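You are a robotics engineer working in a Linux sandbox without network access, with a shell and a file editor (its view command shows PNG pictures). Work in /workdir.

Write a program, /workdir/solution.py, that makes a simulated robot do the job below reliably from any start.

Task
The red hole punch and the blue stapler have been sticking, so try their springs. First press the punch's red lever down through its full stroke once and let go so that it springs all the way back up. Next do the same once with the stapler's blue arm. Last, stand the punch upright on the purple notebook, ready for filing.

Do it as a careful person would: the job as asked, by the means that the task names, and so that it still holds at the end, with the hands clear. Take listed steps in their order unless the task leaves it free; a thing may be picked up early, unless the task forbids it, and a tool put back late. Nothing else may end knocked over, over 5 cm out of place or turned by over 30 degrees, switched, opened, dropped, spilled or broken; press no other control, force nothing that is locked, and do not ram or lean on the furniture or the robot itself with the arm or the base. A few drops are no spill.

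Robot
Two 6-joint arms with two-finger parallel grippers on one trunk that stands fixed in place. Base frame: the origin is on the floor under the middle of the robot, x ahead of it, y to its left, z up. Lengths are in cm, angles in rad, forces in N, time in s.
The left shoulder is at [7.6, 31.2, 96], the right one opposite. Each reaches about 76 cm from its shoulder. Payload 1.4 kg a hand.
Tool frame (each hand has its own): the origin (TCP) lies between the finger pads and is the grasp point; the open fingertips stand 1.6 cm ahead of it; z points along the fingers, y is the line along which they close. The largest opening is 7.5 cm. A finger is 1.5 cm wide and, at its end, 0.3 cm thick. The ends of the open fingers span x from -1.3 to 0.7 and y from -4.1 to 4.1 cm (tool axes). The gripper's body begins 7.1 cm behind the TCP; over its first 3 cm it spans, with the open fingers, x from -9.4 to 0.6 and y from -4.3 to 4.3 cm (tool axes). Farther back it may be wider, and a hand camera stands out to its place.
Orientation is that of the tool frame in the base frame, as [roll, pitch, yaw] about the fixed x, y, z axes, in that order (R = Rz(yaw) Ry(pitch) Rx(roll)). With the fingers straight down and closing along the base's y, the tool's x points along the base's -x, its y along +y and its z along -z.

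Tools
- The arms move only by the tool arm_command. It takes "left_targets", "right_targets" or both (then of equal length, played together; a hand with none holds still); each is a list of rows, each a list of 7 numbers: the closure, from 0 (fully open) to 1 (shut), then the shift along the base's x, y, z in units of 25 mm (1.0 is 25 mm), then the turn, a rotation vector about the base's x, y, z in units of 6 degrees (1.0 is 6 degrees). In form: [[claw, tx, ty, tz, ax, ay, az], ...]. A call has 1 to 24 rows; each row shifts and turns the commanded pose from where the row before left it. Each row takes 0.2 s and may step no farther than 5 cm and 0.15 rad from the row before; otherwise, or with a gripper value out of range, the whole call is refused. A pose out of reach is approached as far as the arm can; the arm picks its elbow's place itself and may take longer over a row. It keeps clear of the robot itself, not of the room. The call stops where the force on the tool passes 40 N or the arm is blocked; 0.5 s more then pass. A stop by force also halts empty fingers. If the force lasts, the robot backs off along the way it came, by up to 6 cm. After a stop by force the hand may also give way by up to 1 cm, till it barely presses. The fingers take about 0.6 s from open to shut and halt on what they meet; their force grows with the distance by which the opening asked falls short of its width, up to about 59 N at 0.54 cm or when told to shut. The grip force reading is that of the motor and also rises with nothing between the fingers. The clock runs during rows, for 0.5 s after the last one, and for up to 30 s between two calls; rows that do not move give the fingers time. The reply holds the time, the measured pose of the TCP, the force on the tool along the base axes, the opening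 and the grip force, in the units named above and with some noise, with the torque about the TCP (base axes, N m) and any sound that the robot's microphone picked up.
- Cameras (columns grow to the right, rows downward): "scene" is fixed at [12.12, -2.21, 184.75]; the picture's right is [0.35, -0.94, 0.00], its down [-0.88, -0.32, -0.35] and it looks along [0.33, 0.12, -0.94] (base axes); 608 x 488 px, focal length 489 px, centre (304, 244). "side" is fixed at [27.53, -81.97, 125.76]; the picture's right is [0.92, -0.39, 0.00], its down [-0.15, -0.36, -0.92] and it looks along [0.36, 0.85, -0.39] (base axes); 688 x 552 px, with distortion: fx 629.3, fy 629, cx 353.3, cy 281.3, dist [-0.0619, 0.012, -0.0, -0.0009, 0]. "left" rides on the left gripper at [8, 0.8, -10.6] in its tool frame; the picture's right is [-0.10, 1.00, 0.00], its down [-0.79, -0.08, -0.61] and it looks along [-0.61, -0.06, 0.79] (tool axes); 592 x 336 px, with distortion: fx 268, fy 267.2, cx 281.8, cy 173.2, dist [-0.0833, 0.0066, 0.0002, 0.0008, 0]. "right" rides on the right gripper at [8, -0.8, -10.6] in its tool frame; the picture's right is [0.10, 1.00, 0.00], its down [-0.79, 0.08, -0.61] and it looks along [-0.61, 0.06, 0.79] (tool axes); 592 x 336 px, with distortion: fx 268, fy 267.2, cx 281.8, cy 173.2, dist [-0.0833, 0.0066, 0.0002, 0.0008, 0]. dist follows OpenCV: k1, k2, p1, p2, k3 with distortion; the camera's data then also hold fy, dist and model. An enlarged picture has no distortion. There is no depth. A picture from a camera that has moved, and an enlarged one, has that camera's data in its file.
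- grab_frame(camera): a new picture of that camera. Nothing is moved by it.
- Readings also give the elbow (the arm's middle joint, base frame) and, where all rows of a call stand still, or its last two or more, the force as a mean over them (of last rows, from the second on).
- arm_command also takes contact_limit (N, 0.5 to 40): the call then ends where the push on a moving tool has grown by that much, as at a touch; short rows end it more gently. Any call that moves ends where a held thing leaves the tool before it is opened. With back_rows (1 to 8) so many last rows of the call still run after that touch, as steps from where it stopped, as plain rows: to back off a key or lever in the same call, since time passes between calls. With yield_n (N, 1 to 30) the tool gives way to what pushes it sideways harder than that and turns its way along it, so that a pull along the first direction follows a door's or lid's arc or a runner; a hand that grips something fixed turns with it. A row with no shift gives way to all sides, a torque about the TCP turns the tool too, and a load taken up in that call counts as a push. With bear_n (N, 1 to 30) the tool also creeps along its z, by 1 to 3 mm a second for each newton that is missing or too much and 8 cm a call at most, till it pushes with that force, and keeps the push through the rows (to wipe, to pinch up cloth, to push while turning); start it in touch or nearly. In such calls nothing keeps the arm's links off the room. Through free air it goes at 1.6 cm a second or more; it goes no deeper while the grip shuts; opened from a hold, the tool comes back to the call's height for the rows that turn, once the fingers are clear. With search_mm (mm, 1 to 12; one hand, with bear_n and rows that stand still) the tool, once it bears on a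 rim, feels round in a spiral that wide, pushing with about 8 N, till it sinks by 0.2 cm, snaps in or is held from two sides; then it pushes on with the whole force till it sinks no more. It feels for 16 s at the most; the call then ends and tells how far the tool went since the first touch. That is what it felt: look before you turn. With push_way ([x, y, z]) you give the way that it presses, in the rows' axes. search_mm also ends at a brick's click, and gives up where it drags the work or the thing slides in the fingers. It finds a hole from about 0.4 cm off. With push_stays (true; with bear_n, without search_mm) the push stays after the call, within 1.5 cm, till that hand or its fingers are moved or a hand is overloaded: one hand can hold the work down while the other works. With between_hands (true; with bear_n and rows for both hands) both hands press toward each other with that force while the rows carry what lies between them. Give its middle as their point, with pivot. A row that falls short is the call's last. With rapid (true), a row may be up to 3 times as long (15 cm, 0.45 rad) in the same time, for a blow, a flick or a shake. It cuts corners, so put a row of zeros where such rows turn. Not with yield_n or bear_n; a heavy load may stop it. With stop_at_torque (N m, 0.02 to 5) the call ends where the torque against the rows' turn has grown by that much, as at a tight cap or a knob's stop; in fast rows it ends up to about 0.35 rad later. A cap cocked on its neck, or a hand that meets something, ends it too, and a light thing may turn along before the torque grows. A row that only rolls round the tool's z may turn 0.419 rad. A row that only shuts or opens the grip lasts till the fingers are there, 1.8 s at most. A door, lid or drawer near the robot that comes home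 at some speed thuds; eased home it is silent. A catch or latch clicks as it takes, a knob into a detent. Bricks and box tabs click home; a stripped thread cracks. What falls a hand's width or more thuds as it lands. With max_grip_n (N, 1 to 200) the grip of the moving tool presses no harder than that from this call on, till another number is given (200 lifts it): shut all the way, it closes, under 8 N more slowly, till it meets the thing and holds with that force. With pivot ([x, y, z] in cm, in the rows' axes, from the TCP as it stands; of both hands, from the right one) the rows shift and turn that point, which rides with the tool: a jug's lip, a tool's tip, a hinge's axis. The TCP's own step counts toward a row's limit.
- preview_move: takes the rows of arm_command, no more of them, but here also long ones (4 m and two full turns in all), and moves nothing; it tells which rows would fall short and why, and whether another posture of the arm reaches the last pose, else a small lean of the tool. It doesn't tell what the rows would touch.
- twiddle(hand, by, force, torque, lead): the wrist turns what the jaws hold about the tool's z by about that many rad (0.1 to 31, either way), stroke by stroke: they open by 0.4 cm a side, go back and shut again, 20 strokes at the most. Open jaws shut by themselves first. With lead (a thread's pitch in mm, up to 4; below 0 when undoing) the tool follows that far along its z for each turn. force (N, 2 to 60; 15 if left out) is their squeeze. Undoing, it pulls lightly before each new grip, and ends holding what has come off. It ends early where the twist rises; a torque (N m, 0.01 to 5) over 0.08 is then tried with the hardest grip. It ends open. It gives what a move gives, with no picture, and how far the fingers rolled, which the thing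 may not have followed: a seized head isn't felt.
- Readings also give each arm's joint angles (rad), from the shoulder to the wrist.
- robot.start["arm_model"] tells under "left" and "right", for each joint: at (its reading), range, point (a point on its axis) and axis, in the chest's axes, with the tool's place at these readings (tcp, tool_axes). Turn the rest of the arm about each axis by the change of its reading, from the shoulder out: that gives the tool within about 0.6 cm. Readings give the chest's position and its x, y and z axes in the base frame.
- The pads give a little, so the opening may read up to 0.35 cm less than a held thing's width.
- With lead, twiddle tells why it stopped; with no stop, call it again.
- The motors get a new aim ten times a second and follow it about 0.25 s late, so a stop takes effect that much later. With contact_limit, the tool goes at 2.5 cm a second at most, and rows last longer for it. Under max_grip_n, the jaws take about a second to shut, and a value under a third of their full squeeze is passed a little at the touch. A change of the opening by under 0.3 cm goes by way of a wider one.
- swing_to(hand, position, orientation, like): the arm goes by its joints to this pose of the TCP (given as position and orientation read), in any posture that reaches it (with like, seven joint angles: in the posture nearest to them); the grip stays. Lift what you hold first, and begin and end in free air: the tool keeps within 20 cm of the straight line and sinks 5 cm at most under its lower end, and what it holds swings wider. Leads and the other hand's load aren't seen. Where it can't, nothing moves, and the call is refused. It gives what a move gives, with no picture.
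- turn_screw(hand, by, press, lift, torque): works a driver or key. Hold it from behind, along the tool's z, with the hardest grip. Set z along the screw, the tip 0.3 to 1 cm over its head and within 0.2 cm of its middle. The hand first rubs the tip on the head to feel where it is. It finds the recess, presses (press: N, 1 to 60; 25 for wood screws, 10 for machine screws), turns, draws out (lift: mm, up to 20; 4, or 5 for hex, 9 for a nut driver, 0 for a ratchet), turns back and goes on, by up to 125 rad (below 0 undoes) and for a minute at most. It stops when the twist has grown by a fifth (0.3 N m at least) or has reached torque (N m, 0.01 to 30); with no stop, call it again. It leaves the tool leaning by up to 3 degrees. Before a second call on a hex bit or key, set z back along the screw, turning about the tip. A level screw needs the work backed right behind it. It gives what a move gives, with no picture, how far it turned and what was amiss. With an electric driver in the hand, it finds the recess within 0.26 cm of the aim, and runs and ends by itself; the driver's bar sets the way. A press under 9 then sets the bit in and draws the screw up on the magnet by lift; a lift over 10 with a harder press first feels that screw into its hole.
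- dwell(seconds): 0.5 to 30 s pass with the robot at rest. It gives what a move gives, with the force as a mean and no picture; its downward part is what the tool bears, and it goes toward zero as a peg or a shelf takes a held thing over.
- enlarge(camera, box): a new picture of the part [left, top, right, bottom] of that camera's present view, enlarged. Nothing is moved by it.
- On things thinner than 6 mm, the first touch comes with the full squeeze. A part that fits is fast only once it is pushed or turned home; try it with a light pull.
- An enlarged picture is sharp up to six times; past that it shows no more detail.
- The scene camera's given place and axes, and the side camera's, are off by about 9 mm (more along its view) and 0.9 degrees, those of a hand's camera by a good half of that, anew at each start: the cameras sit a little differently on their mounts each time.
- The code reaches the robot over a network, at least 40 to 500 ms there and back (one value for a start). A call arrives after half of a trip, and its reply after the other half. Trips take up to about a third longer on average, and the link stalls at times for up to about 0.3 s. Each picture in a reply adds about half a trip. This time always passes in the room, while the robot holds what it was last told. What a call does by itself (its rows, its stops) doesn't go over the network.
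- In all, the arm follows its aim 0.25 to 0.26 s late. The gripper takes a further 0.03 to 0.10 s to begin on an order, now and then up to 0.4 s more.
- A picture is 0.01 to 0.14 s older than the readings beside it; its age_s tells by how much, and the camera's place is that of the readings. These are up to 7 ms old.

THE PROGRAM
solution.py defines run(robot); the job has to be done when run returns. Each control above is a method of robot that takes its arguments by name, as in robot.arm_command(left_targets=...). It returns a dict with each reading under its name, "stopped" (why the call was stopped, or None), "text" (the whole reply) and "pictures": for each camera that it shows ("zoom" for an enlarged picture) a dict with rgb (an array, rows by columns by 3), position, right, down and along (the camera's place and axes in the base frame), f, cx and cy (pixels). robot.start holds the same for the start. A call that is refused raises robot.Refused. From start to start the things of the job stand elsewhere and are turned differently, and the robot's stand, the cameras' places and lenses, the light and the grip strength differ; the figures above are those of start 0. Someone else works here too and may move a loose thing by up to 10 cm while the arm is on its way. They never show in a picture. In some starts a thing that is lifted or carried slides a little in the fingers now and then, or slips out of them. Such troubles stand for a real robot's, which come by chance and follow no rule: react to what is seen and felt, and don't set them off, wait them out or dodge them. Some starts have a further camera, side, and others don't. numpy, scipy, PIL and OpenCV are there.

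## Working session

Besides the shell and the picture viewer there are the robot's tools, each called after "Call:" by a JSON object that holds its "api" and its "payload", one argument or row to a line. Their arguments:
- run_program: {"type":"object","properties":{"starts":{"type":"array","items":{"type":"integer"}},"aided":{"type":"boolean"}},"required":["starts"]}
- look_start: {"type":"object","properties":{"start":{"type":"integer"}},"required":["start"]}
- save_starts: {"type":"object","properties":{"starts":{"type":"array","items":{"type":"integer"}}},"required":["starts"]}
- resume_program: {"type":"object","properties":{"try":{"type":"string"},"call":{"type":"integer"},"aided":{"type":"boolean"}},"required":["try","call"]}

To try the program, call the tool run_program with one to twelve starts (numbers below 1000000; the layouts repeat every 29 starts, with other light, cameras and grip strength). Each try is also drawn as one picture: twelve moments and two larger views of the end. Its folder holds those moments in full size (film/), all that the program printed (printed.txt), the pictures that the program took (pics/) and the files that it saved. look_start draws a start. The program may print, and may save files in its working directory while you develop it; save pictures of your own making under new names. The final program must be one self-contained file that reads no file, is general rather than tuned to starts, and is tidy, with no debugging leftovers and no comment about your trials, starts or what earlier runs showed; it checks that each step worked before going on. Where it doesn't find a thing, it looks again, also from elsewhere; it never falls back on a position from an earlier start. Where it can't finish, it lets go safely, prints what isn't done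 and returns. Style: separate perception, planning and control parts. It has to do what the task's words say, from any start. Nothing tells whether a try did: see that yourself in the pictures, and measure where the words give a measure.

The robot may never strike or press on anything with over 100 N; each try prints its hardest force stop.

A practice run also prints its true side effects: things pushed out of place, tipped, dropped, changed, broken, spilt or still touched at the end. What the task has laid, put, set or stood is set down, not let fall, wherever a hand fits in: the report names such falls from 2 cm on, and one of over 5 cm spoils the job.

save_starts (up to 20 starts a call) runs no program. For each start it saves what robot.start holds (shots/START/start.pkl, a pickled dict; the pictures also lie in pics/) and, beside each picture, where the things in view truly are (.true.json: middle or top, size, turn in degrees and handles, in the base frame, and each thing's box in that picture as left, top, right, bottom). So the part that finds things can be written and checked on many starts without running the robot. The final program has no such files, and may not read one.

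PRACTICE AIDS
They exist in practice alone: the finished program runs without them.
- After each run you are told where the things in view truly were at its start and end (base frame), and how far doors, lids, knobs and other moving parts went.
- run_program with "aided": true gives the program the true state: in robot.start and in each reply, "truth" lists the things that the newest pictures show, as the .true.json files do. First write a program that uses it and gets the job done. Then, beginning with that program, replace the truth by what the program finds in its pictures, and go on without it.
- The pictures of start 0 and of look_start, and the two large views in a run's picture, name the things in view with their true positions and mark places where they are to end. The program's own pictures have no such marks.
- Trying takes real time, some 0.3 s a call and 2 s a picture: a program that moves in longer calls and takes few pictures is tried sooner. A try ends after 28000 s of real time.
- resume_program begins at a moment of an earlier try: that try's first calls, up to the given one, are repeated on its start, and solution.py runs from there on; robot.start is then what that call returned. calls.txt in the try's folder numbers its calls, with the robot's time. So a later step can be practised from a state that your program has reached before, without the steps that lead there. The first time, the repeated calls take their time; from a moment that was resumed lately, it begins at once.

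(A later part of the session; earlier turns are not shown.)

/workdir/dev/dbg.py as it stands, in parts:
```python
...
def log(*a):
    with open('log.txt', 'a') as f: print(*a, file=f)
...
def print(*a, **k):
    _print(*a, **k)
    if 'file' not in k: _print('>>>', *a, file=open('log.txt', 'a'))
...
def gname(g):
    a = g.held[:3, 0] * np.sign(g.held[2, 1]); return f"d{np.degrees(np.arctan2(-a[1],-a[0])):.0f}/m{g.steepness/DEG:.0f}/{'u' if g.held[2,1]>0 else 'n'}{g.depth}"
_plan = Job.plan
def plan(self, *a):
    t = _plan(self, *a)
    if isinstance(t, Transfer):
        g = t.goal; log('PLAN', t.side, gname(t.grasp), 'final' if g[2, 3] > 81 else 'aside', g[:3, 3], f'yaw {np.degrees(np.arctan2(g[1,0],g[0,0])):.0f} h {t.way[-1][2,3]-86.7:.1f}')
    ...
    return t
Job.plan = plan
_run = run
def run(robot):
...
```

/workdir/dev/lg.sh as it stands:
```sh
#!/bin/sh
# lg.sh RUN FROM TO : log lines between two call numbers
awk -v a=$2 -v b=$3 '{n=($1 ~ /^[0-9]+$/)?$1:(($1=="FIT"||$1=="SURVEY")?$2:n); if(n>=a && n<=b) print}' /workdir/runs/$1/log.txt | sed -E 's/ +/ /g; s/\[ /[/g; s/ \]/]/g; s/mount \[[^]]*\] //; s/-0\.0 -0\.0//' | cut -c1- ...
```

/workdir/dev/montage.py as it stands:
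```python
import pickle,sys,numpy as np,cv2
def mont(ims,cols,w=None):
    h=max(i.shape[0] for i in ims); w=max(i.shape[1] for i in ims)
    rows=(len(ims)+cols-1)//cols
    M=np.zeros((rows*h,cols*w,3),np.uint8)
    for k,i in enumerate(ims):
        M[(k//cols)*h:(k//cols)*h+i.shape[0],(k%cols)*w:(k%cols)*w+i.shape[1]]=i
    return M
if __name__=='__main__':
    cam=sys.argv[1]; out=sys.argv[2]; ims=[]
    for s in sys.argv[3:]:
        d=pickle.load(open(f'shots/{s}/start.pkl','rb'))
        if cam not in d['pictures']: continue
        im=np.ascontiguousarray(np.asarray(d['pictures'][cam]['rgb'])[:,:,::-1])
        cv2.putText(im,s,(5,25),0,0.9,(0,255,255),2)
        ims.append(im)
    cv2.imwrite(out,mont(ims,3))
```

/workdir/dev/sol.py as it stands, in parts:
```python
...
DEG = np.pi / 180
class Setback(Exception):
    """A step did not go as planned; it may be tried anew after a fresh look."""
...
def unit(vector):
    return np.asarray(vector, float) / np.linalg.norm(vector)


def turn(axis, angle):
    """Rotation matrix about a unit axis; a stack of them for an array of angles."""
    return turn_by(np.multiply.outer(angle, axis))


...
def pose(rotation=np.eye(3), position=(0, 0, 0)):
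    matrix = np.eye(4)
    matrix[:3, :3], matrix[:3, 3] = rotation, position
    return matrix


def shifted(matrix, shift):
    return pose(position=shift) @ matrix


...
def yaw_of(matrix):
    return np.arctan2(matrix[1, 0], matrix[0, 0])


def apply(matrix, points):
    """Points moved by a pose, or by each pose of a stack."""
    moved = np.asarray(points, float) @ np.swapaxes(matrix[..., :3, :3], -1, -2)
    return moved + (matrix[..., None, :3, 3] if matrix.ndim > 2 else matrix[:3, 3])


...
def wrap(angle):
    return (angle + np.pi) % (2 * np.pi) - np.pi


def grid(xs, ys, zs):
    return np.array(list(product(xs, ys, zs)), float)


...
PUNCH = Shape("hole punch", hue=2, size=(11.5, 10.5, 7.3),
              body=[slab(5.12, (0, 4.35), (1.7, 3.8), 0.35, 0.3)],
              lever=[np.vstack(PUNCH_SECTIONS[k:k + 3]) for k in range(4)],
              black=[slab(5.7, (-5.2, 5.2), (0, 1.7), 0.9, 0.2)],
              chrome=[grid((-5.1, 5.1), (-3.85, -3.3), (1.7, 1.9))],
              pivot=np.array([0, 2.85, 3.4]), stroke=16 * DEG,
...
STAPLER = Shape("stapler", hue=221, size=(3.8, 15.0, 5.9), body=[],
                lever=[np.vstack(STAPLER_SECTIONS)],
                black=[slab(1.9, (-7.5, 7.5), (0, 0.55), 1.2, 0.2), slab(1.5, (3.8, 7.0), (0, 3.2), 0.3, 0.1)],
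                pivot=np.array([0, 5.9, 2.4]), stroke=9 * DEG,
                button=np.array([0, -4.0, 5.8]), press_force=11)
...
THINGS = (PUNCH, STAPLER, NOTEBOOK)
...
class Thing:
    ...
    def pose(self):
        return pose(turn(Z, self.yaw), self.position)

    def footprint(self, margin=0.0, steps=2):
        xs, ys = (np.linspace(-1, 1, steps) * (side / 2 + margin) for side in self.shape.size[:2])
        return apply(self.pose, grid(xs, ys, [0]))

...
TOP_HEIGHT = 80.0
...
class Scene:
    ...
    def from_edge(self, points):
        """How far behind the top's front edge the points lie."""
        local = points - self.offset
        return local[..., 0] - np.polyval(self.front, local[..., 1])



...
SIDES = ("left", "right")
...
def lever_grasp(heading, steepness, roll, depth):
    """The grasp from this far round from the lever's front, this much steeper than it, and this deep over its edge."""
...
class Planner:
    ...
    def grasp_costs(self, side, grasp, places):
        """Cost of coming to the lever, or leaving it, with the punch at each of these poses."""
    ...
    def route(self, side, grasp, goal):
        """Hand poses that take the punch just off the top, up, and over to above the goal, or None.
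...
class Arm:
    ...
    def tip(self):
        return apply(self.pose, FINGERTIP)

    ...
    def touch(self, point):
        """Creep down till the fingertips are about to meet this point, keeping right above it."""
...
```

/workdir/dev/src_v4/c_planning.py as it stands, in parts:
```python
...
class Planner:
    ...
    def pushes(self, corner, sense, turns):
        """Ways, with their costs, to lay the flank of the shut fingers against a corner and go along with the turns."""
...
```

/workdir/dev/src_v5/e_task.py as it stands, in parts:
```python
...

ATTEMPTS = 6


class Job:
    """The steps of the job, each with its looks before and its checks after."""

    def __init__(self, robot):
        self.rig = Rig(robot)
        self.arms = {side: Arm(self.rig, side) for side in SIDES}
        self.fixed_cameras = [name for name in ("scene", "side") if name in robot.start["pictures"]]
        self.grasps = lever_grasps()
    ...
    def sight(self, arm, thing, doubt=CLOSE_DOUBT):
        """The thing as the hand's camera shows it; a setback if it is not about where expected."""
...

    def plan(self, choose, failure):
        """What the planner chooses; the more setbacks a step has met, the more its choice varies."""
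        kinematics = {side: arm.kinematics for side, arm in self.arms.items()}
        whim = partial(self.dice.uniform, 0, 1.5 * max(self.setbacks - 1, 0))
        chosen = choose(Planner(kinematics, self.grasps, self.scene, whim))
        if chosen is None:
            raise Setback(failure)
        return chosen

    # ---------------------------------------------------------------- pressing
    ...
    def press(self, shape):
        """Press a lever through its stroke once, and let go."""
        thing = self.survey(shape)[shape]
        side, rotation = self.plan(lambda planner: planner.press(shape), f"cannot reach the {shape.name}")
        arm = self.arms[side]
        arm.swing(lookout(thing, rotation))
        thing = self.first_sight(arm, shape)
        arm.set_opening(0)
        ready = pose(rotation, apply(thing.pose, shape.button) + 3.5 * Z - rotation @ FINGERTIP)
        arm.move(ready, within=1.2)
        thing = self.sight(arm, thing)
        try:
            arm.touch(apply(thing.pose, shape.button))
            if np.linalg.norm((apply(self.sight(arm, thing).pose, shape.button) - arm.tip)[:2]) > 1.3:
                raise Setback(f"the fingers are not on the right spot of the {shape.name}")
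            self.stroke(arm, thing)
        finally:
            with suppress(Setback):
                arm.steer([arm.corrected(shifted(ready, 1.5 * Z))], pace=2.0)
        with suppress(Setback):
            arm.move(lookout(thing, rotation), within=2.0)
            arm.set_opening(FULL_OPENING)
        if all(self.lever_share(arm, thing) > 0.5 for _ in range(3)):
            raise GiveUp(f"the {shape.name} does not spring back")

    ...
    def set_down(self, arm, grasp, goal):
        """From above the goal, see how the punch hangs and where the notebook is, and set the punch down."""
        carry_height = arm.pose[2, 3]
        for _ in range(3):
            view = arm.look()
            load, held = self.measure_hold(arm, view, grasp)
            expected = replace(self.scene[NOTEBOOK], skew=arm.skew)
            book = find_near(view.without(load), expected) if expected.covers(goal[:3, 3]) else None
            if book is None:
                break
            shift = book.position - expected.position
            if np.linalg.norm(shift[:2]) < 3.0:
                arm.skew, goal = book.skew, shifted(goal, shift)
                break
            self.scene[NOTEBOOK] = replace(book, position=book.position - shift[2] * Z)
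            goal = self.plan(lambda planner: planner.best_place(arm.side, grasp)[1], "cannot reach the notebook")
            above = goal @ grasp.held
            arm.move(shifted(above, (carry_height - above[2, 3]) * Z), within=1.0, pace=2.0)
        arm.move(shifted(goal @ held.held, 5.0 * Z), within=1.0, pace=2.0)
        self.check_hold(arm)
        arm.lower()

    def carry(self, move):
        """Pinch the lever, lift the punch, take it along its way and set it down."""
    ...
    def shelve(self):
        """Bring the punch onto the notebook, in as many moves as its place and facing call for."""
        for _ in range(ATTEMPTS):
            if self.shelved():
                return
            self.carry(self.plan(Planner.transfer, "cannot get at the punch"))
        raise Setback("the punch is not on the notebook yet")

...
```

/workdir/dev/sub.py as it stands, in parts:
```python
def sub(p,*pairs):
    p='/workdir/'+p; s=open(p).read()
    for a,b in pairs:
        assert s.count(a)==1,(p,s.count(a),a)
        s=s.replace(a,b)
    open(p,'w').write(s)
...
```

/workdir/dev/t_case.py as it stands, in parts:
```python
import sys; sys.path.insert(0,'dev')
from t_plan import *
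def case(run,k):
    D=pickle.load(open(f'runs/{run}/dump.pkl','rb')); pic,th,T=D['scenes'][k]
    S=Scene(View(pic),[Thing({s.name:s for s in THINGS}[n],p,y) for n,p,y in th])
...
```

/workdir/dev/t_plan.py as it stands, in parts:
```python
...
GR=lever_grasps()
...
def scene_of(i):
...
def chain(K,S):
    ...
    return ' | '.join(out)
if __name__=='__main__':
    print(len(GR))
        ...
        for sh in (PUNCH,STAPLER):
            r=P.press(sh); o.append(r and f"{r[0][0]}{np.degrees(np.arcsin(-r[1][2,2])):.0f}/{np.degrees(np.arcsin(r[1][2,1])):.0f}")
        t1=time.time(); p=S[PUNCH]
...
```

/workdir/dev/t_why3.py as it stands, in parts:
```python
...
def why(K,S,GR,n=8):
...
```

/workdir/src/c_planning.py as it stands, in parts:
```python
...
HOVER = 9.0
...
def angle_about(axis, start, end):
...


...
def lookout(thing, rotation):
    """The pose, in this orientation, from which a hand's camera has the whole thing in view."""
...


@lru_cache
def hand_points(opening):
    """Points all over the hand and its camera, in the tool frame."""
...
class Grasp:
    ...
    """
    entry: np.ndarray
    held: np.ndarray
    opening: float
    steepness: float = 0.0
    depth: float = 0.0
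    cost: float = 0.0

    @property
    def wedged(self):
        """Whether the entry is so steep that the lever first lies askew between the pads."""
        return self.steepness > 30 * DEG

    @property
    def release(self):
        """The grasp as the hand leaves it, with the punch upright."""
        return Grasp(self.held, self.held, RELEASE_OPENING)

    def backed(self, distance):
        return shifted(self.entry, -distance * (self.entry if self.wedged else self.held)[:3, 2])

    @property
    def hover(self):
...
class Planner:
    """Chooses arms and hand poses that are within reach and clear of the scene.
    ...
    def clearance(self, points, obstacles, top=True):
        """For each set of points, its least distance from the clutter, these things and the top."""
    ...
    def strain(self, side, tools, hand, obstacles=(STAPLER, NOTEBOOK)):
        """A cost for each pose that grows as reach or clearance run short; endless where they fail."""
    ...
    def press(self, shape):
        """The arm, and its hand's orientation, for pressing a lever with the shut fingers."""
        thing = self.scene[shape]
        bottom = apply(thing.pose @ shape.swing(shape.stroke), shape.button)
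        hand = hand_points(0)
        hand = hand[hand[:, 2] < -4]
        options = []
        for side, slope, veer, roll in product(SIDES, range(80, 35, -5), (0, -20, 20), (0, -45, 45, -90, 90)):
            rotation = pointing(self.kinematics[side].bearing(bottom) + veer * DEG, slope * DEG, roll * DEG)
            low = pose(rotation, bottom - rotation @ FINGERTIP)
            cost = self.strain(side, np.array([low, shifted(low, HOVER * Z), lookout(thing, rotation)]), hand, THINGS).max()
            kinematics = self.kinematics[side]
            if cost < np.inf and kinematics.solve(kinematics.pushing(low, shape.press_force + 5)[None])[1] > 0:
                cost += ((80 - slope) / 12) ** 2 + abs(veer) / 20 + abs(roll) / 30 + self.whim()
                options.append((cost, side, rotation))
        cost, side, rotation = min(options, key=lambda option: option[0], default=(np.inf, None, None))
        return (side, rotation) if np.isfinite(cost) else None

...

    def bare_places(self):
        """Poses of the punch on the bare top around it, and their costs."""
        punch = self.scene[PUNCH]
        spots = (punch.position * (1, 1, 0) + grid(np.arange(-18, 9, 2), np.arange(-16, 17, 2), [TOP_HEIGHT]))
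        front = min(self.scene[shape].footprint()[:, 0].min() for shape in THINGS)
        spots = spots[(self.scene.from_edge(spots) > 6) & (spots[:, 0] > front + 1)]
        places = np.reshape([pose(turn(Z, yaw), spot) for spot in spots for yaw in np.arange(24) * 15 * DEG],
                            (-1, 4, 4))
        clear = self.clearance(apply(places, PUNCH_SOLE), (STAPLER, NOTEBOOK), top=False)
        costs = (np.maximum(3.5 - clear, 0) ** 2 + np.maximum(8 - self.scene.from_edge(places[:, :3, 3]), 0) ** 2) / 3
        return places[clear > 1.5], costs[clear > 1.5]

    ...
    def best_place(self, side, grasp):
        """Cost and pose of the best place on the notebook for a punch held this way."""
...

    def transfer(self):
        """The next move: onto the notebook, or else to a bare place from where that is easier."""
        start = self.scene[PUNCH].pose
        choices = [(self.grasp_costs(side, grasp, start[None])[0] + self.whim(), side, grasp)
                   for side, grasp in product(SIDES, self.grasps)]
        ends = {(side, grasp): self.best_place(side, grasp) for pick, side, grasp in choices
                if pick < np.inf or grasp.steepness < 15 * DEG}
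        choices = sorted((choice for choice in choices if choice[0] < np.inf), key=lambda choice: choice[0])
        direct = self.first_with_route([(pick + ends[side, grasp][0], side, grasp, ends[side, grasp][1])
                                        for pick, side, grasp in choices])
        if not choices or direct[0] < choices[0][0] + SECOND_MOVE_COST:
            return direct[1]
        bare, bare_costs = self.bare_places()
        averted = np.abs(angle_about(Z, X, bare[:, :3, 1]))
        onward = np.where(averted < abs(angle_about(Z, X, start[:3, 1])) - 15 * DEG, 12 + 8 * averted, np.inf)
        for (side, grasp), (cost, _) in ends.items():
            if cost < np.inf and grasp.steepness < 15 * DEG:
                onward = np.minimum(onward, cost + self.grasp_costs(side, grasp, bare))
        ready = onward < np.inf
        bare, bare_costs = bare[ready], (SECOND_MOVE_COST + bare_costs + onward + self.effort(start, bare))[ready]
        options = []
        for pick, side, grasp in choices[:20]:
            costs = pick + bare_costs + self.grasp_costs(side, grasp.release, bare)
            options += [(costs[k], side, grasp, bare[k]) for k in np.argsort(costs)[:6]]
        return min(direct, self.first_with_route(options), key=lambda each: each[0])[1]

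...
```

```bash
cd /workdir && cat dev/t_pr.py | head -30; python3 dev/t_pr.py 025 027 | cut -c1-200
```

```text
import sys,re,glob,numpy as np
for pat in sys.argv[1:]:
  for d in sorted(glob.glob(f'/workdir/runs/{pat}*'),key=lambda s:int(s.split('start')[1])):
    R=[]
    for l in open(d+'/log.txt'):
        m=re.match(r'\s+(\d+) [lr] .* -> \[(.*?)\] F \[(.*?)\] w (\S+) sl(\S+) P\[(.*?)\] y(\S+) t\d+ (\S+) (\S+)',l)
        if m and m[4]=='0.0' and float(m[8])>0.5: R.append((*map(float,m[2].split()),float(m[3].split()[2]),float(m[5]),*map(float,m[6].split(',')),float(m[7]),float(m[8])))
    if len(R)<3: continue
    R=np.array(R); k=np.argmax(R[:,-1]>=15.95) if R[:,-1].max()>=15.95 else len(R)-1; A=R[:k+1]
    b=np.radians(A[-1,8]+90); tip=A[:,:2]+np.outer(1.6*np.cos(np.radians(A[:,4])),[1,0])-A[:,5:7]; yl=tip@[np.cos(b),np.sin(b)]
    print(d.split('/')[-1],f'x{A[0,5]:.0f} b{np.degrees(b):.0f} sl{A[0,4]:.0f} r {-np.polyfit(np.radians(A[:,-1]),A[:,2],1)[0]:.1f} y {yl[0]:.1f}->{yl[-1]:.1f} F',*[f'{a:.0f}:{f:.0f}' for a,f in R[:,[-1,3]]])
025_start33 x56 b100 sl71 r 6.6 y -2.5->-3.1 F 1:3 3:7 5:8 6:8 11:10 13:13 15:14 16:17 16:19
025_start34 x62 b-62 sl58 r 7.3 y -2.5->-3.2 F 2:4 3:6 3:4 4:6 7:9 9:11 12:11 16:14 16:16 16:17 16:19
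025_start35 x52 b88 sl68 r 6.8 y -2.3->-3.0 F 2:5 4:8 7:11 9:10 11:12 14:13 16:17 16:18
025_start37 x63 b29 sl60 r 7.6 y -2.5->-3.3 F 4:4 7:9 10:9 12:12 15:13 16:12 16:17 16:17
025_start38 x61 b31 sl63 r 7.9 y -3.0->-3.6 F 5:5 5:6 7:8 10:10 13:11 14:10 16:15 16:14 16:18
025_start40 x59 b-19 sl66 r 7.5 y -2.7->-3.5 F 3:5 7:7 9:9 14:12 14:11 16:13 16:16 16:17
025_start42 x54 b19 sl75 r 7.1 y -2.6->-3.3 F 2:6 6:7 11:10 13:11 16:12 16:12 16:16 16:18
025_start43 x58 b66 sl64 r 7.4 y -2.8->-3.5 F 3:5 4:6 6:9 11:11 15:12 16:13 16:17 16:17
027_start87 x57 b-30 sl70 r 7.7 y -3.3->-3.9 F 5:6 7:8 9:7 12:10 15:10 16:13 16:16 16:19
027_start88 x63 b100 sl53 r 7.0 y -2.8->-3.4 F 2:6 5:8 7:8 10:12 12:13 14:13 16:16 16:16
027_start90 x53 b-57 sl70 r 7.9 y -2.9->-3.7 F 2:3 4:6 5:6 9:8 12:9 15:12 15:13 16:17 16:18
027_start91 x56 b100 sl65 r 6.7 y -2.3->-3.0 F 3:5 5:7 5:9 10:10 13:12 14:14 16:15 16:18
027_start92 x62 b-62 sl58 r 7.8 y -2.8->-3.9 F 1:4 2:3 3:7 7:6 10:8 13:11 15:13 15:14 16:17 16:17
027_start94 x69 b-24 sl50 r 16.9 y -1.2->-0.6 F 1:2 3:5 2:6 2:6 2:6 1:3 2:5 4:7 2:7 2:7 2:8 2:6 2:4 2:7 1:3 2:4 3:6
027_start95 x58 b25 sl64 r 7.5 y -2.7->-3.6 F 2:3 5:5 7:6 10:8 12:11 15:12 16:14 16:18 16:17
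027_start97 x67 b83 sl55 r 7.7 y -2.3->-3.0 F 3:5 3:7 8:9 10:9 12:12 13:11 16:15 16:16 16:18Traceback (most recent call last):
  File "/workdir/dev/t_pr.py", line 7, in <module>
    if m and m[4]=='0.0' and float(m[8])>0.5: R.append((*map(float,m[2].split()),float(m[3].split()[2]),float(m[5]),*map(float,m[6].split(',')),float(m[7]),float(m[8])))
                             ~~~~~^^^^^^
ValueError: could not convert string to float: '(far_down'
```

```bash
cd /workdir && cat > dev/t_pr2.py <<'E'
import sys,re,glob,numpy as np
rows=[]
for pat in sys.argv[2:]:
  for d in sorted(glob.glob(f'/workdir/runs/{pat}*'),key=lambda s:int(s.split('start')[1])):
    R=[]
    for l in open(d+'/log.txt'):
        m=re.match(r'\s+(\d+) [lr] .* -> \[(.*?)\] F \[(.*?)\] w (\S+) sl(\S+) P\[(.*?)\] y(\S+) t0 (\S+) (\S+)',l)
        if m and m[4]=='0.0' and float(m[8])>0.5: R.append((*map(float,m[2].split()),float(m[3].split()[2]),float(m[5]),*map(float,m[6].split(',')),float(m[7]),float(m[8])))
    if len(R)<3: continue
    R=np.array(R); k=np.argmax(R[:,-1]>=15.95) if R[:,-1].max()>=15.95 else 3; A=R[:k+1]
    b=np.radians(A[-1,8]+90); u=np.array([np.cos(b),np.sin(b)]); tip=A[:,:2]+np.outer(1.6*np.cos(np.radians(A[:,4])),[1,0])-A[:,5:7]-float(sys.argv[1])*u
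    rows.append((A[0,4],d.split('/')[-1],f'b{np.degrees(b):.0f}',tip[0].round(1),(tip[-1]+0.76*u).round(1)))
for r in sorted(rows,key=lambda r:r[0]): print(*r)
E
python3 dev/t_pr2.py -2.7 025 026 027 022; sh dev/lg.sh 027_start94 5 20
```

```text
48.0 022_start1 b95 [0.5 0.1] [0.4 0.3]
50.0 027_start94 b-25 [ 1.3 -0.8] [ 1.5 -0.7]
53.0 027_start88 b100 [ 0.2 -0.1] [0.1 0. ]
54.0 022_start10 b83 [0.2 0.6] [0.2 0.7]
55.0 027_start97 b83 [0.4 0.3] [0.3 0.4]
57.0 022_start7 b-25 [ 0.7 -0.6] [ 0.9 -0.7]
58.0 025_start34 b-62 [1.2 0.4] [1.4 0.5]
58.0 027_start92 b-62 [0.5 0.4] [0.4 0.7]
60.0 025_start37 b29 [ 0.3 -0.3] [ 0.4 -0.3]
63.0 025_start38 b31 [-0.3 -0. ] [-0.2 -0. ]
64.0 025_start43 b66 [-0.  -0.1] [-0.1  0. ]
64.0 027_start95 b25 [ 0.  -0.1] [-0.1 -0. ]
64.0 027_start101 b66 [ 0.1 -0.1] [0. 0.]
65.0 027_start91 b100 [-0.3  0.3] [-0.6  0.4]
66.0 025_start40 b-19 [0.1 0.4] [0.1 0.4]
67.0 022_start0 b-30 [0.1 0.1] [-0.1  0.3]
68.0 025_start35 b88 [-0.3  0.4] [-0.6  0.5]
70.0 027_start87 b-30 [-0.3  0.7] [-0.1  0.6]
70.0 027_start90 b-57 [0.  0.3] [-0.1  0.2]
71.0 025_start33 b100 [-0.2  0.2] [-0.4  0.2]
71.0 022_start3 b-62 [0.3 0.1] [0.2 0.2]
72.0 027_start99 b259 [0.2 0.2] [0.1 0.3]
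72.0 022_start12 b259 [-0.1 -0. ] [-0.2  0.1]
75.0 025_start42 b19 [0.  0.3] [0.1 0.3]
76.0 027_start100 b19 [-0.1  0.2] [-0.2  0.3]
 5 l swing -> [56.58 27.22 92.41] F [-7.6 -0.2 -0.9] w 7.49 sl50 P[69.2, 24.6, 81.9] y-115 t0  
FIT 6 hole punch [70.43 25.45 80.07] yaw -111.9 ang 0.0 skew [-0.76 0.14 1.] m 0.80 c 63 d [1.2 -1.82 0.05] ERR [1.23 0.85 0.07] 3.1
 7 l [0. 0. 0.] -> [56.85 27.22 92.4] F [-1.2 -0.5 0.7] w 0.0 sl50 P[69.2, 24.6, 81.9] y-115 t0  
 8 l [10.05 -0.74 -0.67] -> [67.01 26.67 92.06] F [-0.2 0.3 0.1] w 0.0 sl49 P[69.2, 24.6, 81.9] y-115 t0  
FIT 9 hole punch [69.73 24.2 80.32] yaw -110.5 ang 0.0 skew [-1.56 1.02 1.32] m 0.96 c 52 d [-0.71 -1.25 0.25] ERR [0.53 -0.4 0.32] 4.5
 10 l [-0.6 -0.8 -0.2] -> [65.98 26.18 89.82] F [9.8 -0.1 0.3] w 0.0 sl52 P[69.2, 24.6, 81.9] y-115 t0  
 11 l [0.16 -0.72 -0.2] -> [66.23 25.44 90.36] F [-5. 0.8 -2.] w 0.0 sl51 P[69.2, 24.6, 81.9] y-115 t0  
 12 l [-0.03 -0.2 -0.8] -> [66.31 25.24 89.71] F [8.6 -0.2 0.9] w 0.0 sl51 P[69.2, 24.6, 81.9] y-115 t0  
 13 l [-0.09 -0.06 -0.8] -> [66.53 25.08 89.13] F [9.1 -0.4 1.7] w 0.0 sl50 P[69.2, 24.6, 81.9] y-115 t0  
FIT 14 hole punch [69.55 24.06 80.24] yaw -110.7 ang 0.0 skew [-1.78 1.82 1.53] m 0.93 c 43 d [-0.17 -0.14 -0.08] ERR [0.35 -0.54 0.24] 4.3
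 15 l [-0.97 0.19 -2.79] -> [66.76 25.1 88.88] F [-1.8 0.3 2.3] w 0.0 sl50 P[69.2, 24.6, 81.9] y-115 t0  
 16 l [-0.55 0.09 -1.79] -> [67.07 24.99 88.63] F [-9.7 0.9 1.8] w 0.0 sl50 P[69.2, 24.6, 81.9] y-115 t0 0.6 -0.0 
 17 l [-0.54 -0.03 -1.79] -> [67.52 24.73 88.14] F [-9.8 1.2 4.9] w 0.0 sl49 P[69.2, 24.6, 81.9] y-115 t0 3.3 -0.0 
 18 l [0.08 -0.22 -1.14] -> [68.37 24.44 87.9] F [-3. 0.1 6.4] w 0.0 sl48 P[69.2, 24.6, 81.9] y-115 t0 1.9 -0.0 
 19 l [2.54 1.46 11.35] -> [66.86 26.22 92.09] F [-4.1 0.3 -3.9] w 0.0 sl49 P[69.2, 24.6, 81.9] y-115 t0  
>>> Trying again: the fingers came off the hole punch
 20 l [0. 0. 4.41] -> [66.95 26.29 98.35] F [-8.3 0.3 -1.6] w 0.0 sl47 P[69.2, 24.6, 81.9] y-115 t0  
```

```bash
cd /workdir && grep FIT runs/027_start94/log.txt | cut -c1-200 | head -12; REFIT=1 python3 dev/ov.py 027_start94:6,9,14
```

```text
FIT 6 hole punch [70.43 25.45 80.07] yaw -111.9 ang 0.0 skew [-0.76  0.14  1.  ] m 0.80 c 63 mount [-0.44  0.23  0.31] d [ 1.2  -1.82  0.05] ERR [1.23 0.85 0.07] 3.1
FIT 9 hole punch [69.73 24.2  80.32] yaw -110.5 ang 0.0 skew [-1.56  1.02  1.32] m 0.96 c 52 mount [-0.44  0.23  0.31] d [-0.71 -1.25  0.25] ERR [ 0.53 -0.4   0.32] 4.5
FIT 14 hole punch [69.55 24.06 80.24] yaw -110.7 ang 0.0 skew [-1.78  1.82  1.53] m 0.93 c 43 mount [-0.44  0.23  0.31] d [-0.17 -0.14 -0.08] ERR [ 0.35 -0.54  0.24] 4.3
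FIT 26 hole punch [69.21 25.08 79.63] yaw -112.1 ang 0.0 skew [-0.59  2.94  0.03] m 0.97 c 21 mount [-0.44  0.08  0.27] d [-1.21 -0.38 -0.39] ERR [ 0.01  0.48 -0.37] 2.9
FIT 29 hole punch [69.16 24.35 79.99] yaw -111.9 ang 0.0 skew [-0.86  3.16  0.47] m 0.98 c 14 mount [-0.44  0.08  0.27] d [-0.05 -0.74  0.36] ERR [-0.04 -0.25 -0.01] 3.1
FIT 35 hole punch [69.15 24.29 80.1 ] yaw -111.7 ang 0.0 skew [-0.9   2.93  0.63] m 0.99 c 14 mount [-0.44  0.08  0.27] d [-0.01 -0.06  0.11] ERR [-0.05 -0.31  0.1 ] 3.3
FIT 47 hole punch [70.31 24.93 79.82] yaw -112.5 ang 0.0 skew [-1.05  0.73 -0.42] m 0.81 c 61 mount [-0.41  0.22  0.36] d [ 0.51 -0.35 -0.2 ] ERR [ 1.11  0.33 -0.18] 2.5
FIT 50 hole punch [69.6  24.33 80.18] yaw -111.8 ang 0.0 skew [-1.47  1.17 -0.18] m 0.95 c 53 mount [-0.41  0.22  0.36] d [-0.71 -0.6   0.36] ERR [ 0.4  -0.27  0.18] 3.2
FIT 55 hole punch [69.56 23.99 80.22] yaw -111.8 ang 0.0 skew [-1.51  1.66  0.03] m 0.93 c 42 mount [-0.41  0.22  0.36] d [-0.04 -0.34  0.04] ERR [ 0.36 -0.61  0.22] 3.2
FIT 67 hole punch [69.2  25.09 79.71] yaw -111.6 ang 0.0 skew [-0.69  2.95  0.33] m 0.97 c 21 mount [-0.55  0.11  0.32] d [-1.11  0.   -0.31] ERR [ 0.    0.49 -0.29] 3.4
FIT 70 hole punch [69.21 24.27 79.93] yaw -111.4 ang 0.0 skew [-0.81  3.17  0.81] m 0.98 c 12 mount [-0.55  0.11  0.32] d [ 0.01 -0.82  0.21] ERR [ 0.01 -0.33 -0.07] 3.6
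FIT 76 hole punch [69.15 24.17 80.05] yaw -111.3 ang 0.0 skew [-0.98  3.01  0.99] m 0.98 c 13 mount [-0.55  0.11  0.32] d [-0.06 -0.1   0.13] ERR [-0.05 -0.43  0.05] 3.7
```

View /workdir/dev/m1.png

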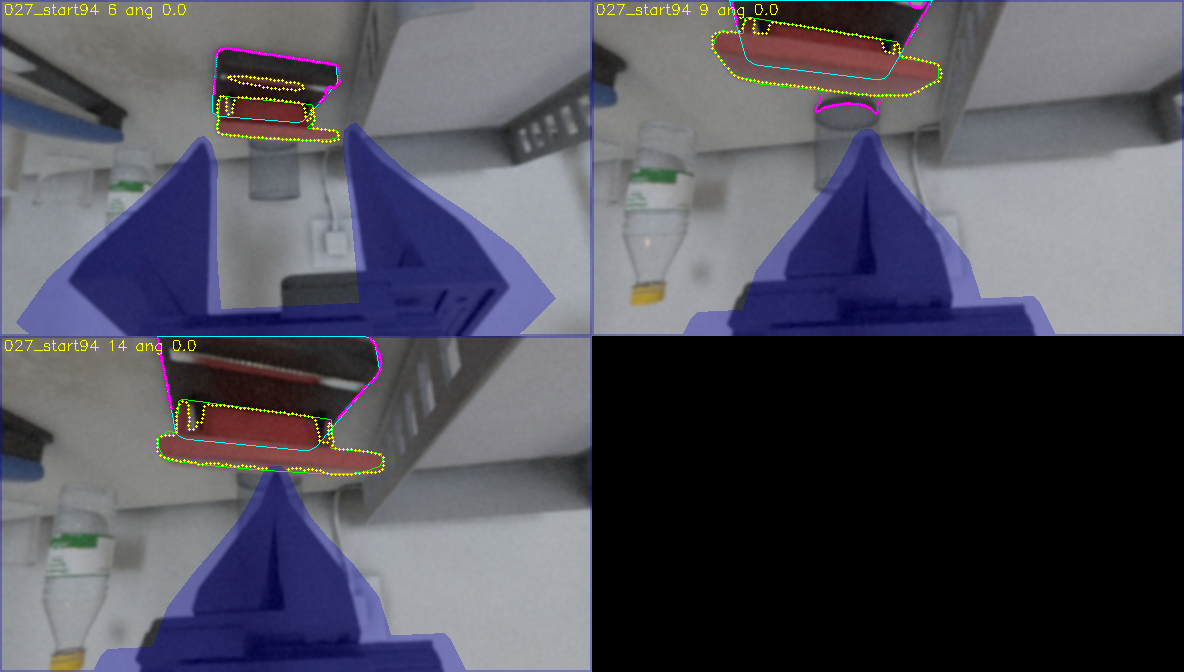

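```bash
cd /workdir && cat > /tmp/e.py <<'E'
import sys; sys.path.insert(0,'dev')
from sub import *
sub('src/c_planning.py',
('''@lru_cache
def hand_points''','''def press_spot(thing, rotation):
    """Where to put the fingertips on a lever: a little short for a slanting hand, which creeps ahead as it pushes."""
    short = np.interp(np.arcsin(-rotation[2, 2]) / DEG, (50, 65), (0.6, 0))
    return apply(thing.pose, thing.shape.button) - short * unit(rotation[:, 2] * (1, 1, 0))


@lru_cache
def hand_points'''),
('range(80, 35, -5), (0, -20, 20)','range(80, 30, -5), (0, -20, 20)'),
('''            cost = self.strain(side, np.array([low, shifted(low, HOVER * Z), lookout(thing, rotation)]), hand, THINGS).max()
''','''            tools = np.array([low, shifted(low, 6 * Z), lookout(thing, rotation)])
            cost = self.strain(side, tools, hand, THINGS).max()
'''))
sub('src/e_task.py',
("ready = pose(rotation, apply(thing.pose, shape.button) + 3.5 * Z","ready = pose(rotation, press_spot(thing, rotation) + 3.5 * Z"),
("arm.touch(apply(thing.pose, shape.button))","arm.touch(press_spot(thing, rotation))"),
("(apply(self.sight(arm, thing).pose, shape.button) - arm.tip)","(press_spot(self.sight(arm, thing), rotation) - arm.tip)"))
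E
python3 /tmp/e.py && sh dev/build.sh dev/dbg.py && cat > dev/t_mc.py <<'E'
"""coverage under random shifts of the punch"""
import sys; sys.path.insert(0,'dev')
from t_plan import *
from multiprocessing import Pool
def one(i):
    K,S=scene_of(i); p=S.things[PUNCH]; o=[f'start {i} {S[PUNCH].position[:2]} b{wrap(p.yaw+np.pi/2)/DEG:.0f}']
    for d,a in ((5,0),(5,60),(5,-60),(9,0),(9,40),(9,-40),(8,90),(8,-90),(6,180)):
        S.things[PUNCH]=replace(p,position=p.position+d*turn(Z,a*DEG)@X); P=Planner(K,GR,S,lambda:0); q=S[PUNCH]
        if P.clearance(q.footprint(steps=6)[None],(STAPLER,),top=False)[0]<0.3 or S.from_edge(q.position)<5: continue
        r=P.press(PUNCH); r=r and f"{r[0][0]}{np.degrees(np.arcsin(-r[1][2,2])):.0f}/{np.degrees(np.arcsin(r[1][2,1])):.0f}"
        o.append(f'   {d},{a} {q.position[:2]} {r} {chain(K,S)}')
    return '\n'.join(o)
if __name__=='__main__':
    for s in Pool(2).imap(one,map(int,sys.argv[1:])): print(s,flush=True)
E
OMP_NUM_THREADS=1 OPENBLAS_NUM_THREADS=1 python3 dev/t_mc.py 1 2 4 5 7 8 10 12
```

```text
start 1 [62.6 21.5] b99
   5,0 [67.6 21.5] l55/-35 l d-75/m45/u1.75 ->NB b40 h16
   5,60 [65.1 25.8] l60/-30 l d-75/m35/u2.2 ->NB b40 h16
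   8,90 [62.6 29.5] l55/0 l d-44/m20/u2.2 ->NB b20 h16
   6,180 [56.6 21.5] l65/0 r d-59/m10/n2.2 ->NB b40 h16
start 2 [66.7 22.7] b-133
   5,0 [71.7 22.7] l35/0 NONE
   5,60 [69.2 27. ] l50/40 NONE
   9,-40 [73.6 16.9] None l d105/m35/n2.2 ->NB b-120 h16
   6,180 [60.7 22.7] l55/0 l d75/m55/n1.75 ->NB b-100 h16
start 4 [56.1 25.2] b99
   5,0 [61.1 25.2] l60/0 r d-59/m10/n2.2 ->NB b30 h16
   5,60 [58.6 29.5] l65/0 l d-44/m20/u2.2 ->NB b10 h16
   5,-60 [58.6 20.9] l60/0 l d-105/m35/u2.2 ->NB b50 h16
   9,0 [65.1 25.2] l60/-30 l d-90/m35/u2.2 ->NB b50 h16
   9,-40 [63.  19.4] l55/0 l d-121/m55/u1.3 ->NB b80 h16
start 5 [61.5 31.5] b-63
   5,0 [66.5 31.5] l55/0 l d44/m10/u2.2 ->NB b-70 h16
   5,-60 [64.  27.2] l60/0 l d44/m0/n2.2 ->NB b-90 h16
   9,0 [70.5 31.5] l55/35 l d44/m10/u2.2 ->NB b-70 h16
   9,-40 [68.4 25.7] l60/30 l d44/m0/n2.2 ->NB b-90 h16
start 7 [69.2 24.6] b-25
   5,0 [74.2 24.6] l50/40 l d15/m20/u2.2 ->[60.2 22.6] b15 h16 | r d-0/m0/u2.2 ->NB b-20 h16
   5,-60 [71.7 20.3] l55/35 l d-0/m20/u2.2 ->[59.7 16.3] b0 h16 | r d15/m0/n2.2 ->NB b-20 h16
   8,-90 [69.2 16.6] l60/30 l d15/m0/n2.2 ->[59.2 16.6] b0 h4 | r d15/m0/n2.2 ->NB b-20 h16
   6,180 [63.2 24.6] l65/0 r d44/m0/u2.2 ->NB b-40 h16
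start 8 [63.4 27.3] b28
   5,-60 [65.9 23. ] l55/0 l d-29/m0/u2.2 ->NB b-10 h16
   9,-40 [70.3 21.5] l55/35 l d-29/m10/n2.2 ->NB b-10 h16
   6,180 [57.4 27.3] l75/0 l d-15/m0/u2.2 ->NB b-20 h16
start 10 [66.7 17.7] b83
   5,60 [69.2 22. ] l55/-35 l d-44/m20/u2.2 ->NB b10 h16
   5,-60 [69.2 13.4] l50/-40 l d-105/m45/u1.75 ->NB b50 h16
   9,-40 [73.6 11.9] None l d-121/m45/u1.3 ->NB b70 h16
   6,180 [60.7 17.7] l60/0 r d-44/m10/n2.2 ->NB b20 h16
start 12 [51.4 24.4] b-102
   5,0 [56.4 24.4] l70/0 l d29/m45/n2.2 ->NB b-70 h16
   5,60 [53.9 28.7] l70/0 l d105/m35/n2.2 ->NB b-130 h16
   5,-60 [53.9 20.1] l70/0 l d29/m35/n2.2 ->NB b-70 h16
   9,0 [60.4 24.4] l60/0 l d90/m55/n1.75 ->NB b-120 h16
   9,40 [58.3 30.2] l65/0 l d90/m35/u1.75 ->NB b-110 h16
   9,-40 [58.3 18.6] l65/0 l d29/m20/n2.2 ->NB b-70 h16
```

```bash
cd /workdir && cat > /tmp/t.py <<'E'
import sys; sys.path.insert(0,'dev')
from t_why3 import *
K,S=scene_of(2); p=S.things[PUNCH]
G2=[lever_grasp(*np.radians(a),d) for *a,d in product((75,90,105,120,135,150),(25,30.1,35,40,45,50,55),(0,180),(1.75,))]
for d,a in ((5,0),(5,60),(3,0),(3,60)):
    S.things[PUNCH]=replace(p,position=p.position+d*turn(Z,a*DEG)@X); print(S[PUNCH].position); why(K,S,G2,6)
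E
python3 /tmp/t.py
```

```text
[71.7 22.7 80. ]
   left d151/m40/u1.75 [5.2 6.9 7.1] [3.2 3.5 5.2] [ 9.  -2.3 -9.5] [60.2 34.1 90.6] [4.2]
   left d136/m40/u1.75 [4.6 4.7 4.9] [3.2 5.7 6.3] [ 6.5 -2.3 -9.5] [62.3 33.7 90.8] [4.5]
   left d151/m45/u1.75 [3.8 7.4 7.6] [3.1 3.8 6.4] [ 9.  -2.3 -9.5] [60.7 34.2 91.4] [2.8]
   left d136/m45/u1.75 [4.8 5.  5.1] [3.  5.7 6.5] [ 6.5 -2.3 -9.5] [62.8 33.6 91.7] [4.2]
   left d136/m50/u1.75 [4.  5.2 5.4] [2.9 5.7 7.7] [-0.7  3.7  1.6] [76.1 27.4 88.7] [2.4]
   left d136/m35/u1.75 [4.3 4.5 4.6] [2.9 5.3 5.9] [ 9.  -2.3 -9.5] [61.8 36.3 90.4] [4.3]
[69.2 27.  80. ]
   left d136/m55/u1.75 [4.7 4.9 5. ] [3.1 4.2 5.5] [ 0.7 -4.3  0.4] [67.4 33.6 84.1] [3.5]
   left d136/m45/u1.75 [4.3 4.5 4.6] [3.  4.4 4.8] [ 0.7 -4.2 -0.9] [66.4 33.5 84.3] [4.3]
   left d151/m45/u1.75 [6.5 6.8 7. ] [3.  5.1 6.4] [0.7 3.4 0.4] [71.5 34.1 89.8] [5.9]
   left d151/m50/u1.75 [5.3 7.1 7.4] [3.  5.1 6.4] [0.7 3.7 0.4] [72.1 34.3 89.9] [4.4]
   left d136/m50/u1.75 [4.5 4.7 4.8] [2.9 4.3 4.8] [ 0.7 -4.2  0.4] [67.4 33.6 83.8] [4.5]
   left d151/m55/u1.75 [3.3 6.3 6.3] [2.9 4.9 6. ] [0.7 4.  1.6] [73.8 34.9 89.1] [2.7]
[69.7 22.7 80. ]
   left d151/m40/u1.75 [6.6 7.  7.2] [3.2 3.5 5.2] [ 9.  -2.3 -9.5] [58.2 34.1 90.6] [6.1]
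   left d136/m40/u1.75 [4.6 4.8 4.9] [3.2 5.7 6.3] [ 6.5 -2.3 -9.5] [60.3 33.7 90.8] [4.6]
   left d151/m45/u1.75 [5.7 7.4 7.7] [3.1 3.8 6.4] [ 9.  -2.3 -9.5] [58.7 34.2 91.4] [4.7]
   left d136/m55/u1.75 [3.9 5.5 5.6] [3.1 6.  8.9] [-0.7  3.8  1.6] [74.6 27.4 88.5] [2.4]
   left d136/m45/u1.75 [4.8 5.  5.2] [3.  5.7 6.5] [ 6.5 -2.3 -9.5] [60.8 33.6 91.7] [4.8]
   left d151/m50/u1.75 [4.  7.3 7.6] [3.  3.8 7.5] [ 9.  -2.3 -9.5] [59.3 34.3 92.3] [3.1]
[68.2 25.3 80. ]
   left d136/m40/u1.75 [4.3 4.5 4.6] [3.2 6.  6.4] [ 6.5 -2.3 -9.5] [58.8 36.3 90.8] [4.3]
   left d151/m55/u1.75 [4.  6.8 6.8] [3.2 5.9 8. ] [0.7 3.8 0.4] [71.7 32.8 89.8] [3.4]
   left d151/m45/u1.75 [6.7 7.1 7.3] [3.1 5.7 6.5] [ 6.5 -2.3 -9.5] [57.9 34.4 91.2] [6.6]
   left d136/m55/u1.75 [4.9 5.2 5.3] [3.1 6.4 6.8] [ 0.7 -4.   1.6] [67.5 32.  83.3] [4.3]
   left d136/m45/u1.75 [4.5 4.7 4.8] [3.  6.1 6.4] [ 3.5 -2.3 -9.5] [59.4 33.2 91.2] [4.5]
   left d151/m50/u1.75 [6.  7.4 7.7] [3.  6.1 7.7] [0.7 3.7 1.6] [72.  33.  89.1] [5.1]
```

```bash
cd /workdir && cat > /tmp/e.py <<'E'
import sys; sys.path.insert(0,'dev')
from sub import *
sub('src/c_planning.py',
('''    def bare_places(self):
        """Poses of the punch on the bare top around it, and their costs."""
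        punch = self.scene[PUNCH]
        spots = (punch.position * (1, 1, 0) + grid(np.arange(-18, 9, 2), np.arange(-16, 17, 2), [TOP_HEIGHT]))
''','''    def bare_places(self, nearer):
        """Poses of the punch on the bare top around it, or only those nearer to the robot, and their costs."""
        shifts = grid(np.arange(-18, -5 if nearer else 9, 2), np.arange(-16, 17, 2), [TOP_HEIGHT])
        spots = self.scene[PUNCH].position * (1, 1, 0) + shifts
'''),
('''    def transfer(self):
        """The next move: onto the notebook, or else to a bare place from where that is easier."""
''','''    def transfer(self, nearer=False):
        """The next move: onto the notebook, or to a bare place from where that is easier; or just to a nearer one."""
'''),
('''                                        for pick, side, grasp in choices])
        if not choices''','''                                        for pick, side, grasp in choices if not nearer])
        if not choices'''),
('self.bare_places()','self.bare_places(nearer)'),
('''        onward = np.where(averted < abs(angle_about(Z, X, start[:3, 1])) - 15 * DEG, 12 + 8 * averted, np.inf)
''','''        onward = np.where(nearer | (averted < abs(angle_about(Z, X, start[:3, 1])) - 15 * DEG), 12 + 8 * averted, np.inf)
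'''))
sub('src/e_task.py',
('''    def plan(self, choose, failure):
        """What the planner chooses; the more setbacks a step has met, the more its choice varies."""
        kinematics = {side: arm.kinematics for side, arm in self.arms.items()}
        whim = partial(self.dice.uniform, 0, 1.5 * max(self.setbacks - 1, 0))
        chosen = choose(Planner(kinematics, self.grasps, self.scene, whim))
        if chosen is None:
            raise Setback(failure)
        return chosen
''','''    @property
    def planner(self):
        """A planner for the present scene; the more setbacks a step has met, the more its choices vary."""
        kinematics = {side: arm.kinematics for side, arm in self.arms.items()}
        whim = partial(self.dice.uniform, 0, 1.5 * max(self.setbacks - 1, 0))
        return Planner(kinematics, self.grasps, self.scene, whim)
'''),
('''        side, rotation = self.plan(lambda planner: planner.press(shape), f"cannot reach the {shape.name}")
''','''        choice = self.planner.press(shape)
        if shape is PUNCH and (choice is None or self.setbacks == ATTEMPTS // 2):
            self.carry(required(self.planner.transfer(nearer=True), "cannot get at the punch"))
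            raise Setback("the punch had to be brought nearer")
        side, rotation = required(choice, f"cannot reach the {shape.name}")
'''),
('''self.plan(lambda planner: planner.best_place(arm.side, grasp)[1], "cannot reach the notebook")''','''required(self.planner.best_place(arm.side, grasp)[1], "cannot reach the notebook")'''),
('''self.plan(Planner.transfer, "cannot get at the punch")''','''required(self.planner.transfer(), "cannot get at the punch")'''),
('''ATTEMPTS = 6

''','''ATTEMPTS = 6


def required(plan, failure):
    """The plan; a setback if there is none."""
    if plan is None:
        raise Setback(failure)
    return plan

'''))
sub('dev/dbg.py',('''_plan = Job.plan
def plan(self, *a):
    t = _plan(self, *a)
''','''_plan = required
def required(*a):
    t = _plan(*a)
'''),('Job.plan = plan\n',''))
E
python3 /tmp/e.py && sh dev/build.sh dev/dbg.py && cat > /tmp/t.py <<'E'
import sys; sys.path.insert(0,'dev')
from t_plan import *
for i,d,a in ((2,9,-40),(10,9,-40),(7,0,0),(13,0,0),(12,0,0)):
    K,S=scene_of(i); p=S.things[PUNCH]; S.things[PUNCH]=replace(p,position=p.position+d*turn(Z,a*DEG)@X)
    t=Planner(K,GR,S,lambda:0).transfer(nearer=True)
    print(i,S[PUNCH].position,t and (t.side,gname(t.grasp),t.goal[:3,3],wrap(yaw_of(t.goal)+np.pi/2)/DEG,t.way[-1][2,3]-86.7))
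E
python3 /tmp/t.py
```

```text
2 [73.6 16.9 80. ] None
10 [73.6 11.9 80. ] None
7 [69.2 24.6 80. ] ('left', 'd44/m0/n2.2', array([61.2, 16.6, 80. ]), np.float64(-15.000000000000009), np.float64(13.350880245243658))
13 [54.3 20.7 80. ] None
12 [51.4 24.4 80. ] None
```

```bash
cd /workdir && cat > /tmp/t.py <<'E'
import sys; sys.path.insert(0,'dev')
from t_plan import *
for i,d,a in ((2,9,-40),(10,9,-40)):
    K,S=scene_of(i); p=S.things[PUNCH]; S.things[PUNCH]=replace(p,position=p.position+d*turn(Z,a*DEG)@X)
    P=Planner(K,GR,S,lambda:0); start=S[PUNCH].pose
    bare,bc=P.bare_places(True); print(i,len(bare),np.unique(bare[:,:2,3].round(),axis=0).tolist(), S[STAPLER].position)
    for sd,g in product(SIDES,GR):
        c=P.grasp_costs(sd,g,start[None])[0]
        if c<np.inf:
            cs=P.grasp_costs(sd,g.release,bare); k=np.argmin(cs) if len(cs) else None
            print(sd,gname(g),round(c,1),np.isfinite(cs).sum(), k is not None and (bare[k][:2,3],wrap(yaw_of(bare[k])+np.pi/2)/DEG, P.route(sd,g,bare[k]) is not None))
E
python3 /tmp/t.py
```

```text
2 662 [[58.0, 19.0], [58.0, 21.0], [58.0, 23.0], [58.0, 25.0], [58.0, 27.0], [58.0, 29.0], [60.0, 19.0], [60.0, 21.0], [60.0, 23.0], [60.0, 25.0], [60.0, 27.0], [60.0, 29.0], [62.0, 19.0], [62.0, 21.0], [62.0, 23.0], [62.0, 25.0], [62.0, 27.0], [62.0, 29.0], [64.0, 19.0], [64.0, 21.0], [64.0, 23.0], [64.0, 25.0], [64.0, 27.0], [64.0, 29.0], [66.0, 19.0], [66.0, 21.0], [66.0, 23.0], [66.0, 25.0], [66.0, 27.0], [66.0, 29.0], [68.0, 19.0], [68.0, 21.0], [68.0, 23.0], [68.0, 25.0], [68.0, 27.0], [68.0, 29.0]] [64.1  9.9 80. ]
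left d105/m35/n2.2 6.2 0 (array([57.6, 18.9]), np.float64(90.0), False)
left d105/m35/n1.75 7.0 0 (array([57.6, 18.9]), np.float64(90.0), False)
left d105/m35/n1.3 7.9 0 (array([57.6, 18.9]), np.float64(90.0), False)
left d105/m45/n1.75 11.1 0 (array([57.6, 18.9]), np.float64(90.0), False)
left d105/m45/n1.3 11.0 0 (array([57.6, 18.9]), np.float64(90.0), False)
left d121/m35/n2.2 9.8 0 (array([57.6, 18.9]), np.float64(90.0), False)
left d121/m35/n1.75 10.6 0 (array([57.6, 18.9]), np.float64(90.0), False)
left d121/m35/n1.3 11.3 0 (array([57.6, 18.9]), np.float64(90.0), False)
left d121/m45/n2.2 9.3 0 (array([57.6, 18.9]), np.float64(90.0), False)
left d121/m45/n1.75 9.9 0 (array([57.6, 18.9]), np.float64(90.0), False)
left d121/m45/n1.3 10.8 0 (array([57.6, 18.9]), np.float64(90.0), False)
10 698 [[56.0, 14.0], [56.0, 16.0], [56.0, 18.0], [56.0, 20.0], [56.0, 22.0], [56.0, 24.0], [58.0, 14.0], [58.0, 16.0], [58.0, 18.0], [58.0, 20.0], [58.0, 22.0], [58.0, 24.0], [60.0, 14.0], [60.0, 16.0], [60.0, 18.0], [60.0, 20.0], [60.0, 22.0], [60.0, 24.0], [62.0, 14.0], [62.0, 16.0], [62.0, 18.0], [62.0, 20.0], [62.0, 22.0], [62.0, 24.0], [64.0, 14.0], [64.0, 16.0], [64.0, 18.0], [64.0, 20.0], [64.0, 22.0], [64.0, 24.0], [66.0, 14.0], [66.0, 16.0], [66.0, 18.0], [66.0, 20.0], [66.0, 22.0], [66.0, 24.0], [68.0, 14.0], [68.0, 16.0], [68.0, 18.0], [68.0, 20.0], [68.0, 22.0], [68.0, 24.0]] [59.2  5.  80. ]
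left d-121/m45/u1.3 12.7 0 (array([55.6, 13.9]), np.float64(90.0), True)
left d-90/m35/n2.2 6.3 0 (array([55.6, 13.9]), np.float64(90.0), True)
left d-90/m35/n1.75 7.3 0 (array([55.6, 13.9]), np.float64(90.0), True)
left d-90/m35/n1.3 8.1 0 (array([55.6, 13.9]), np.float64(90.0), True)
left d-90/m45/n2.2 7.4 0 (array([55.6, 13.9]), np.float64(90.0), True)
left d-90/m45/n1.75 8.1 0 (array([55.6, 13.9]), np.float64(90.0), True)
left d-90/m45/n1.3 8.8 0 (array([55.6, 13.9]), np.float64(90.0), True)
```

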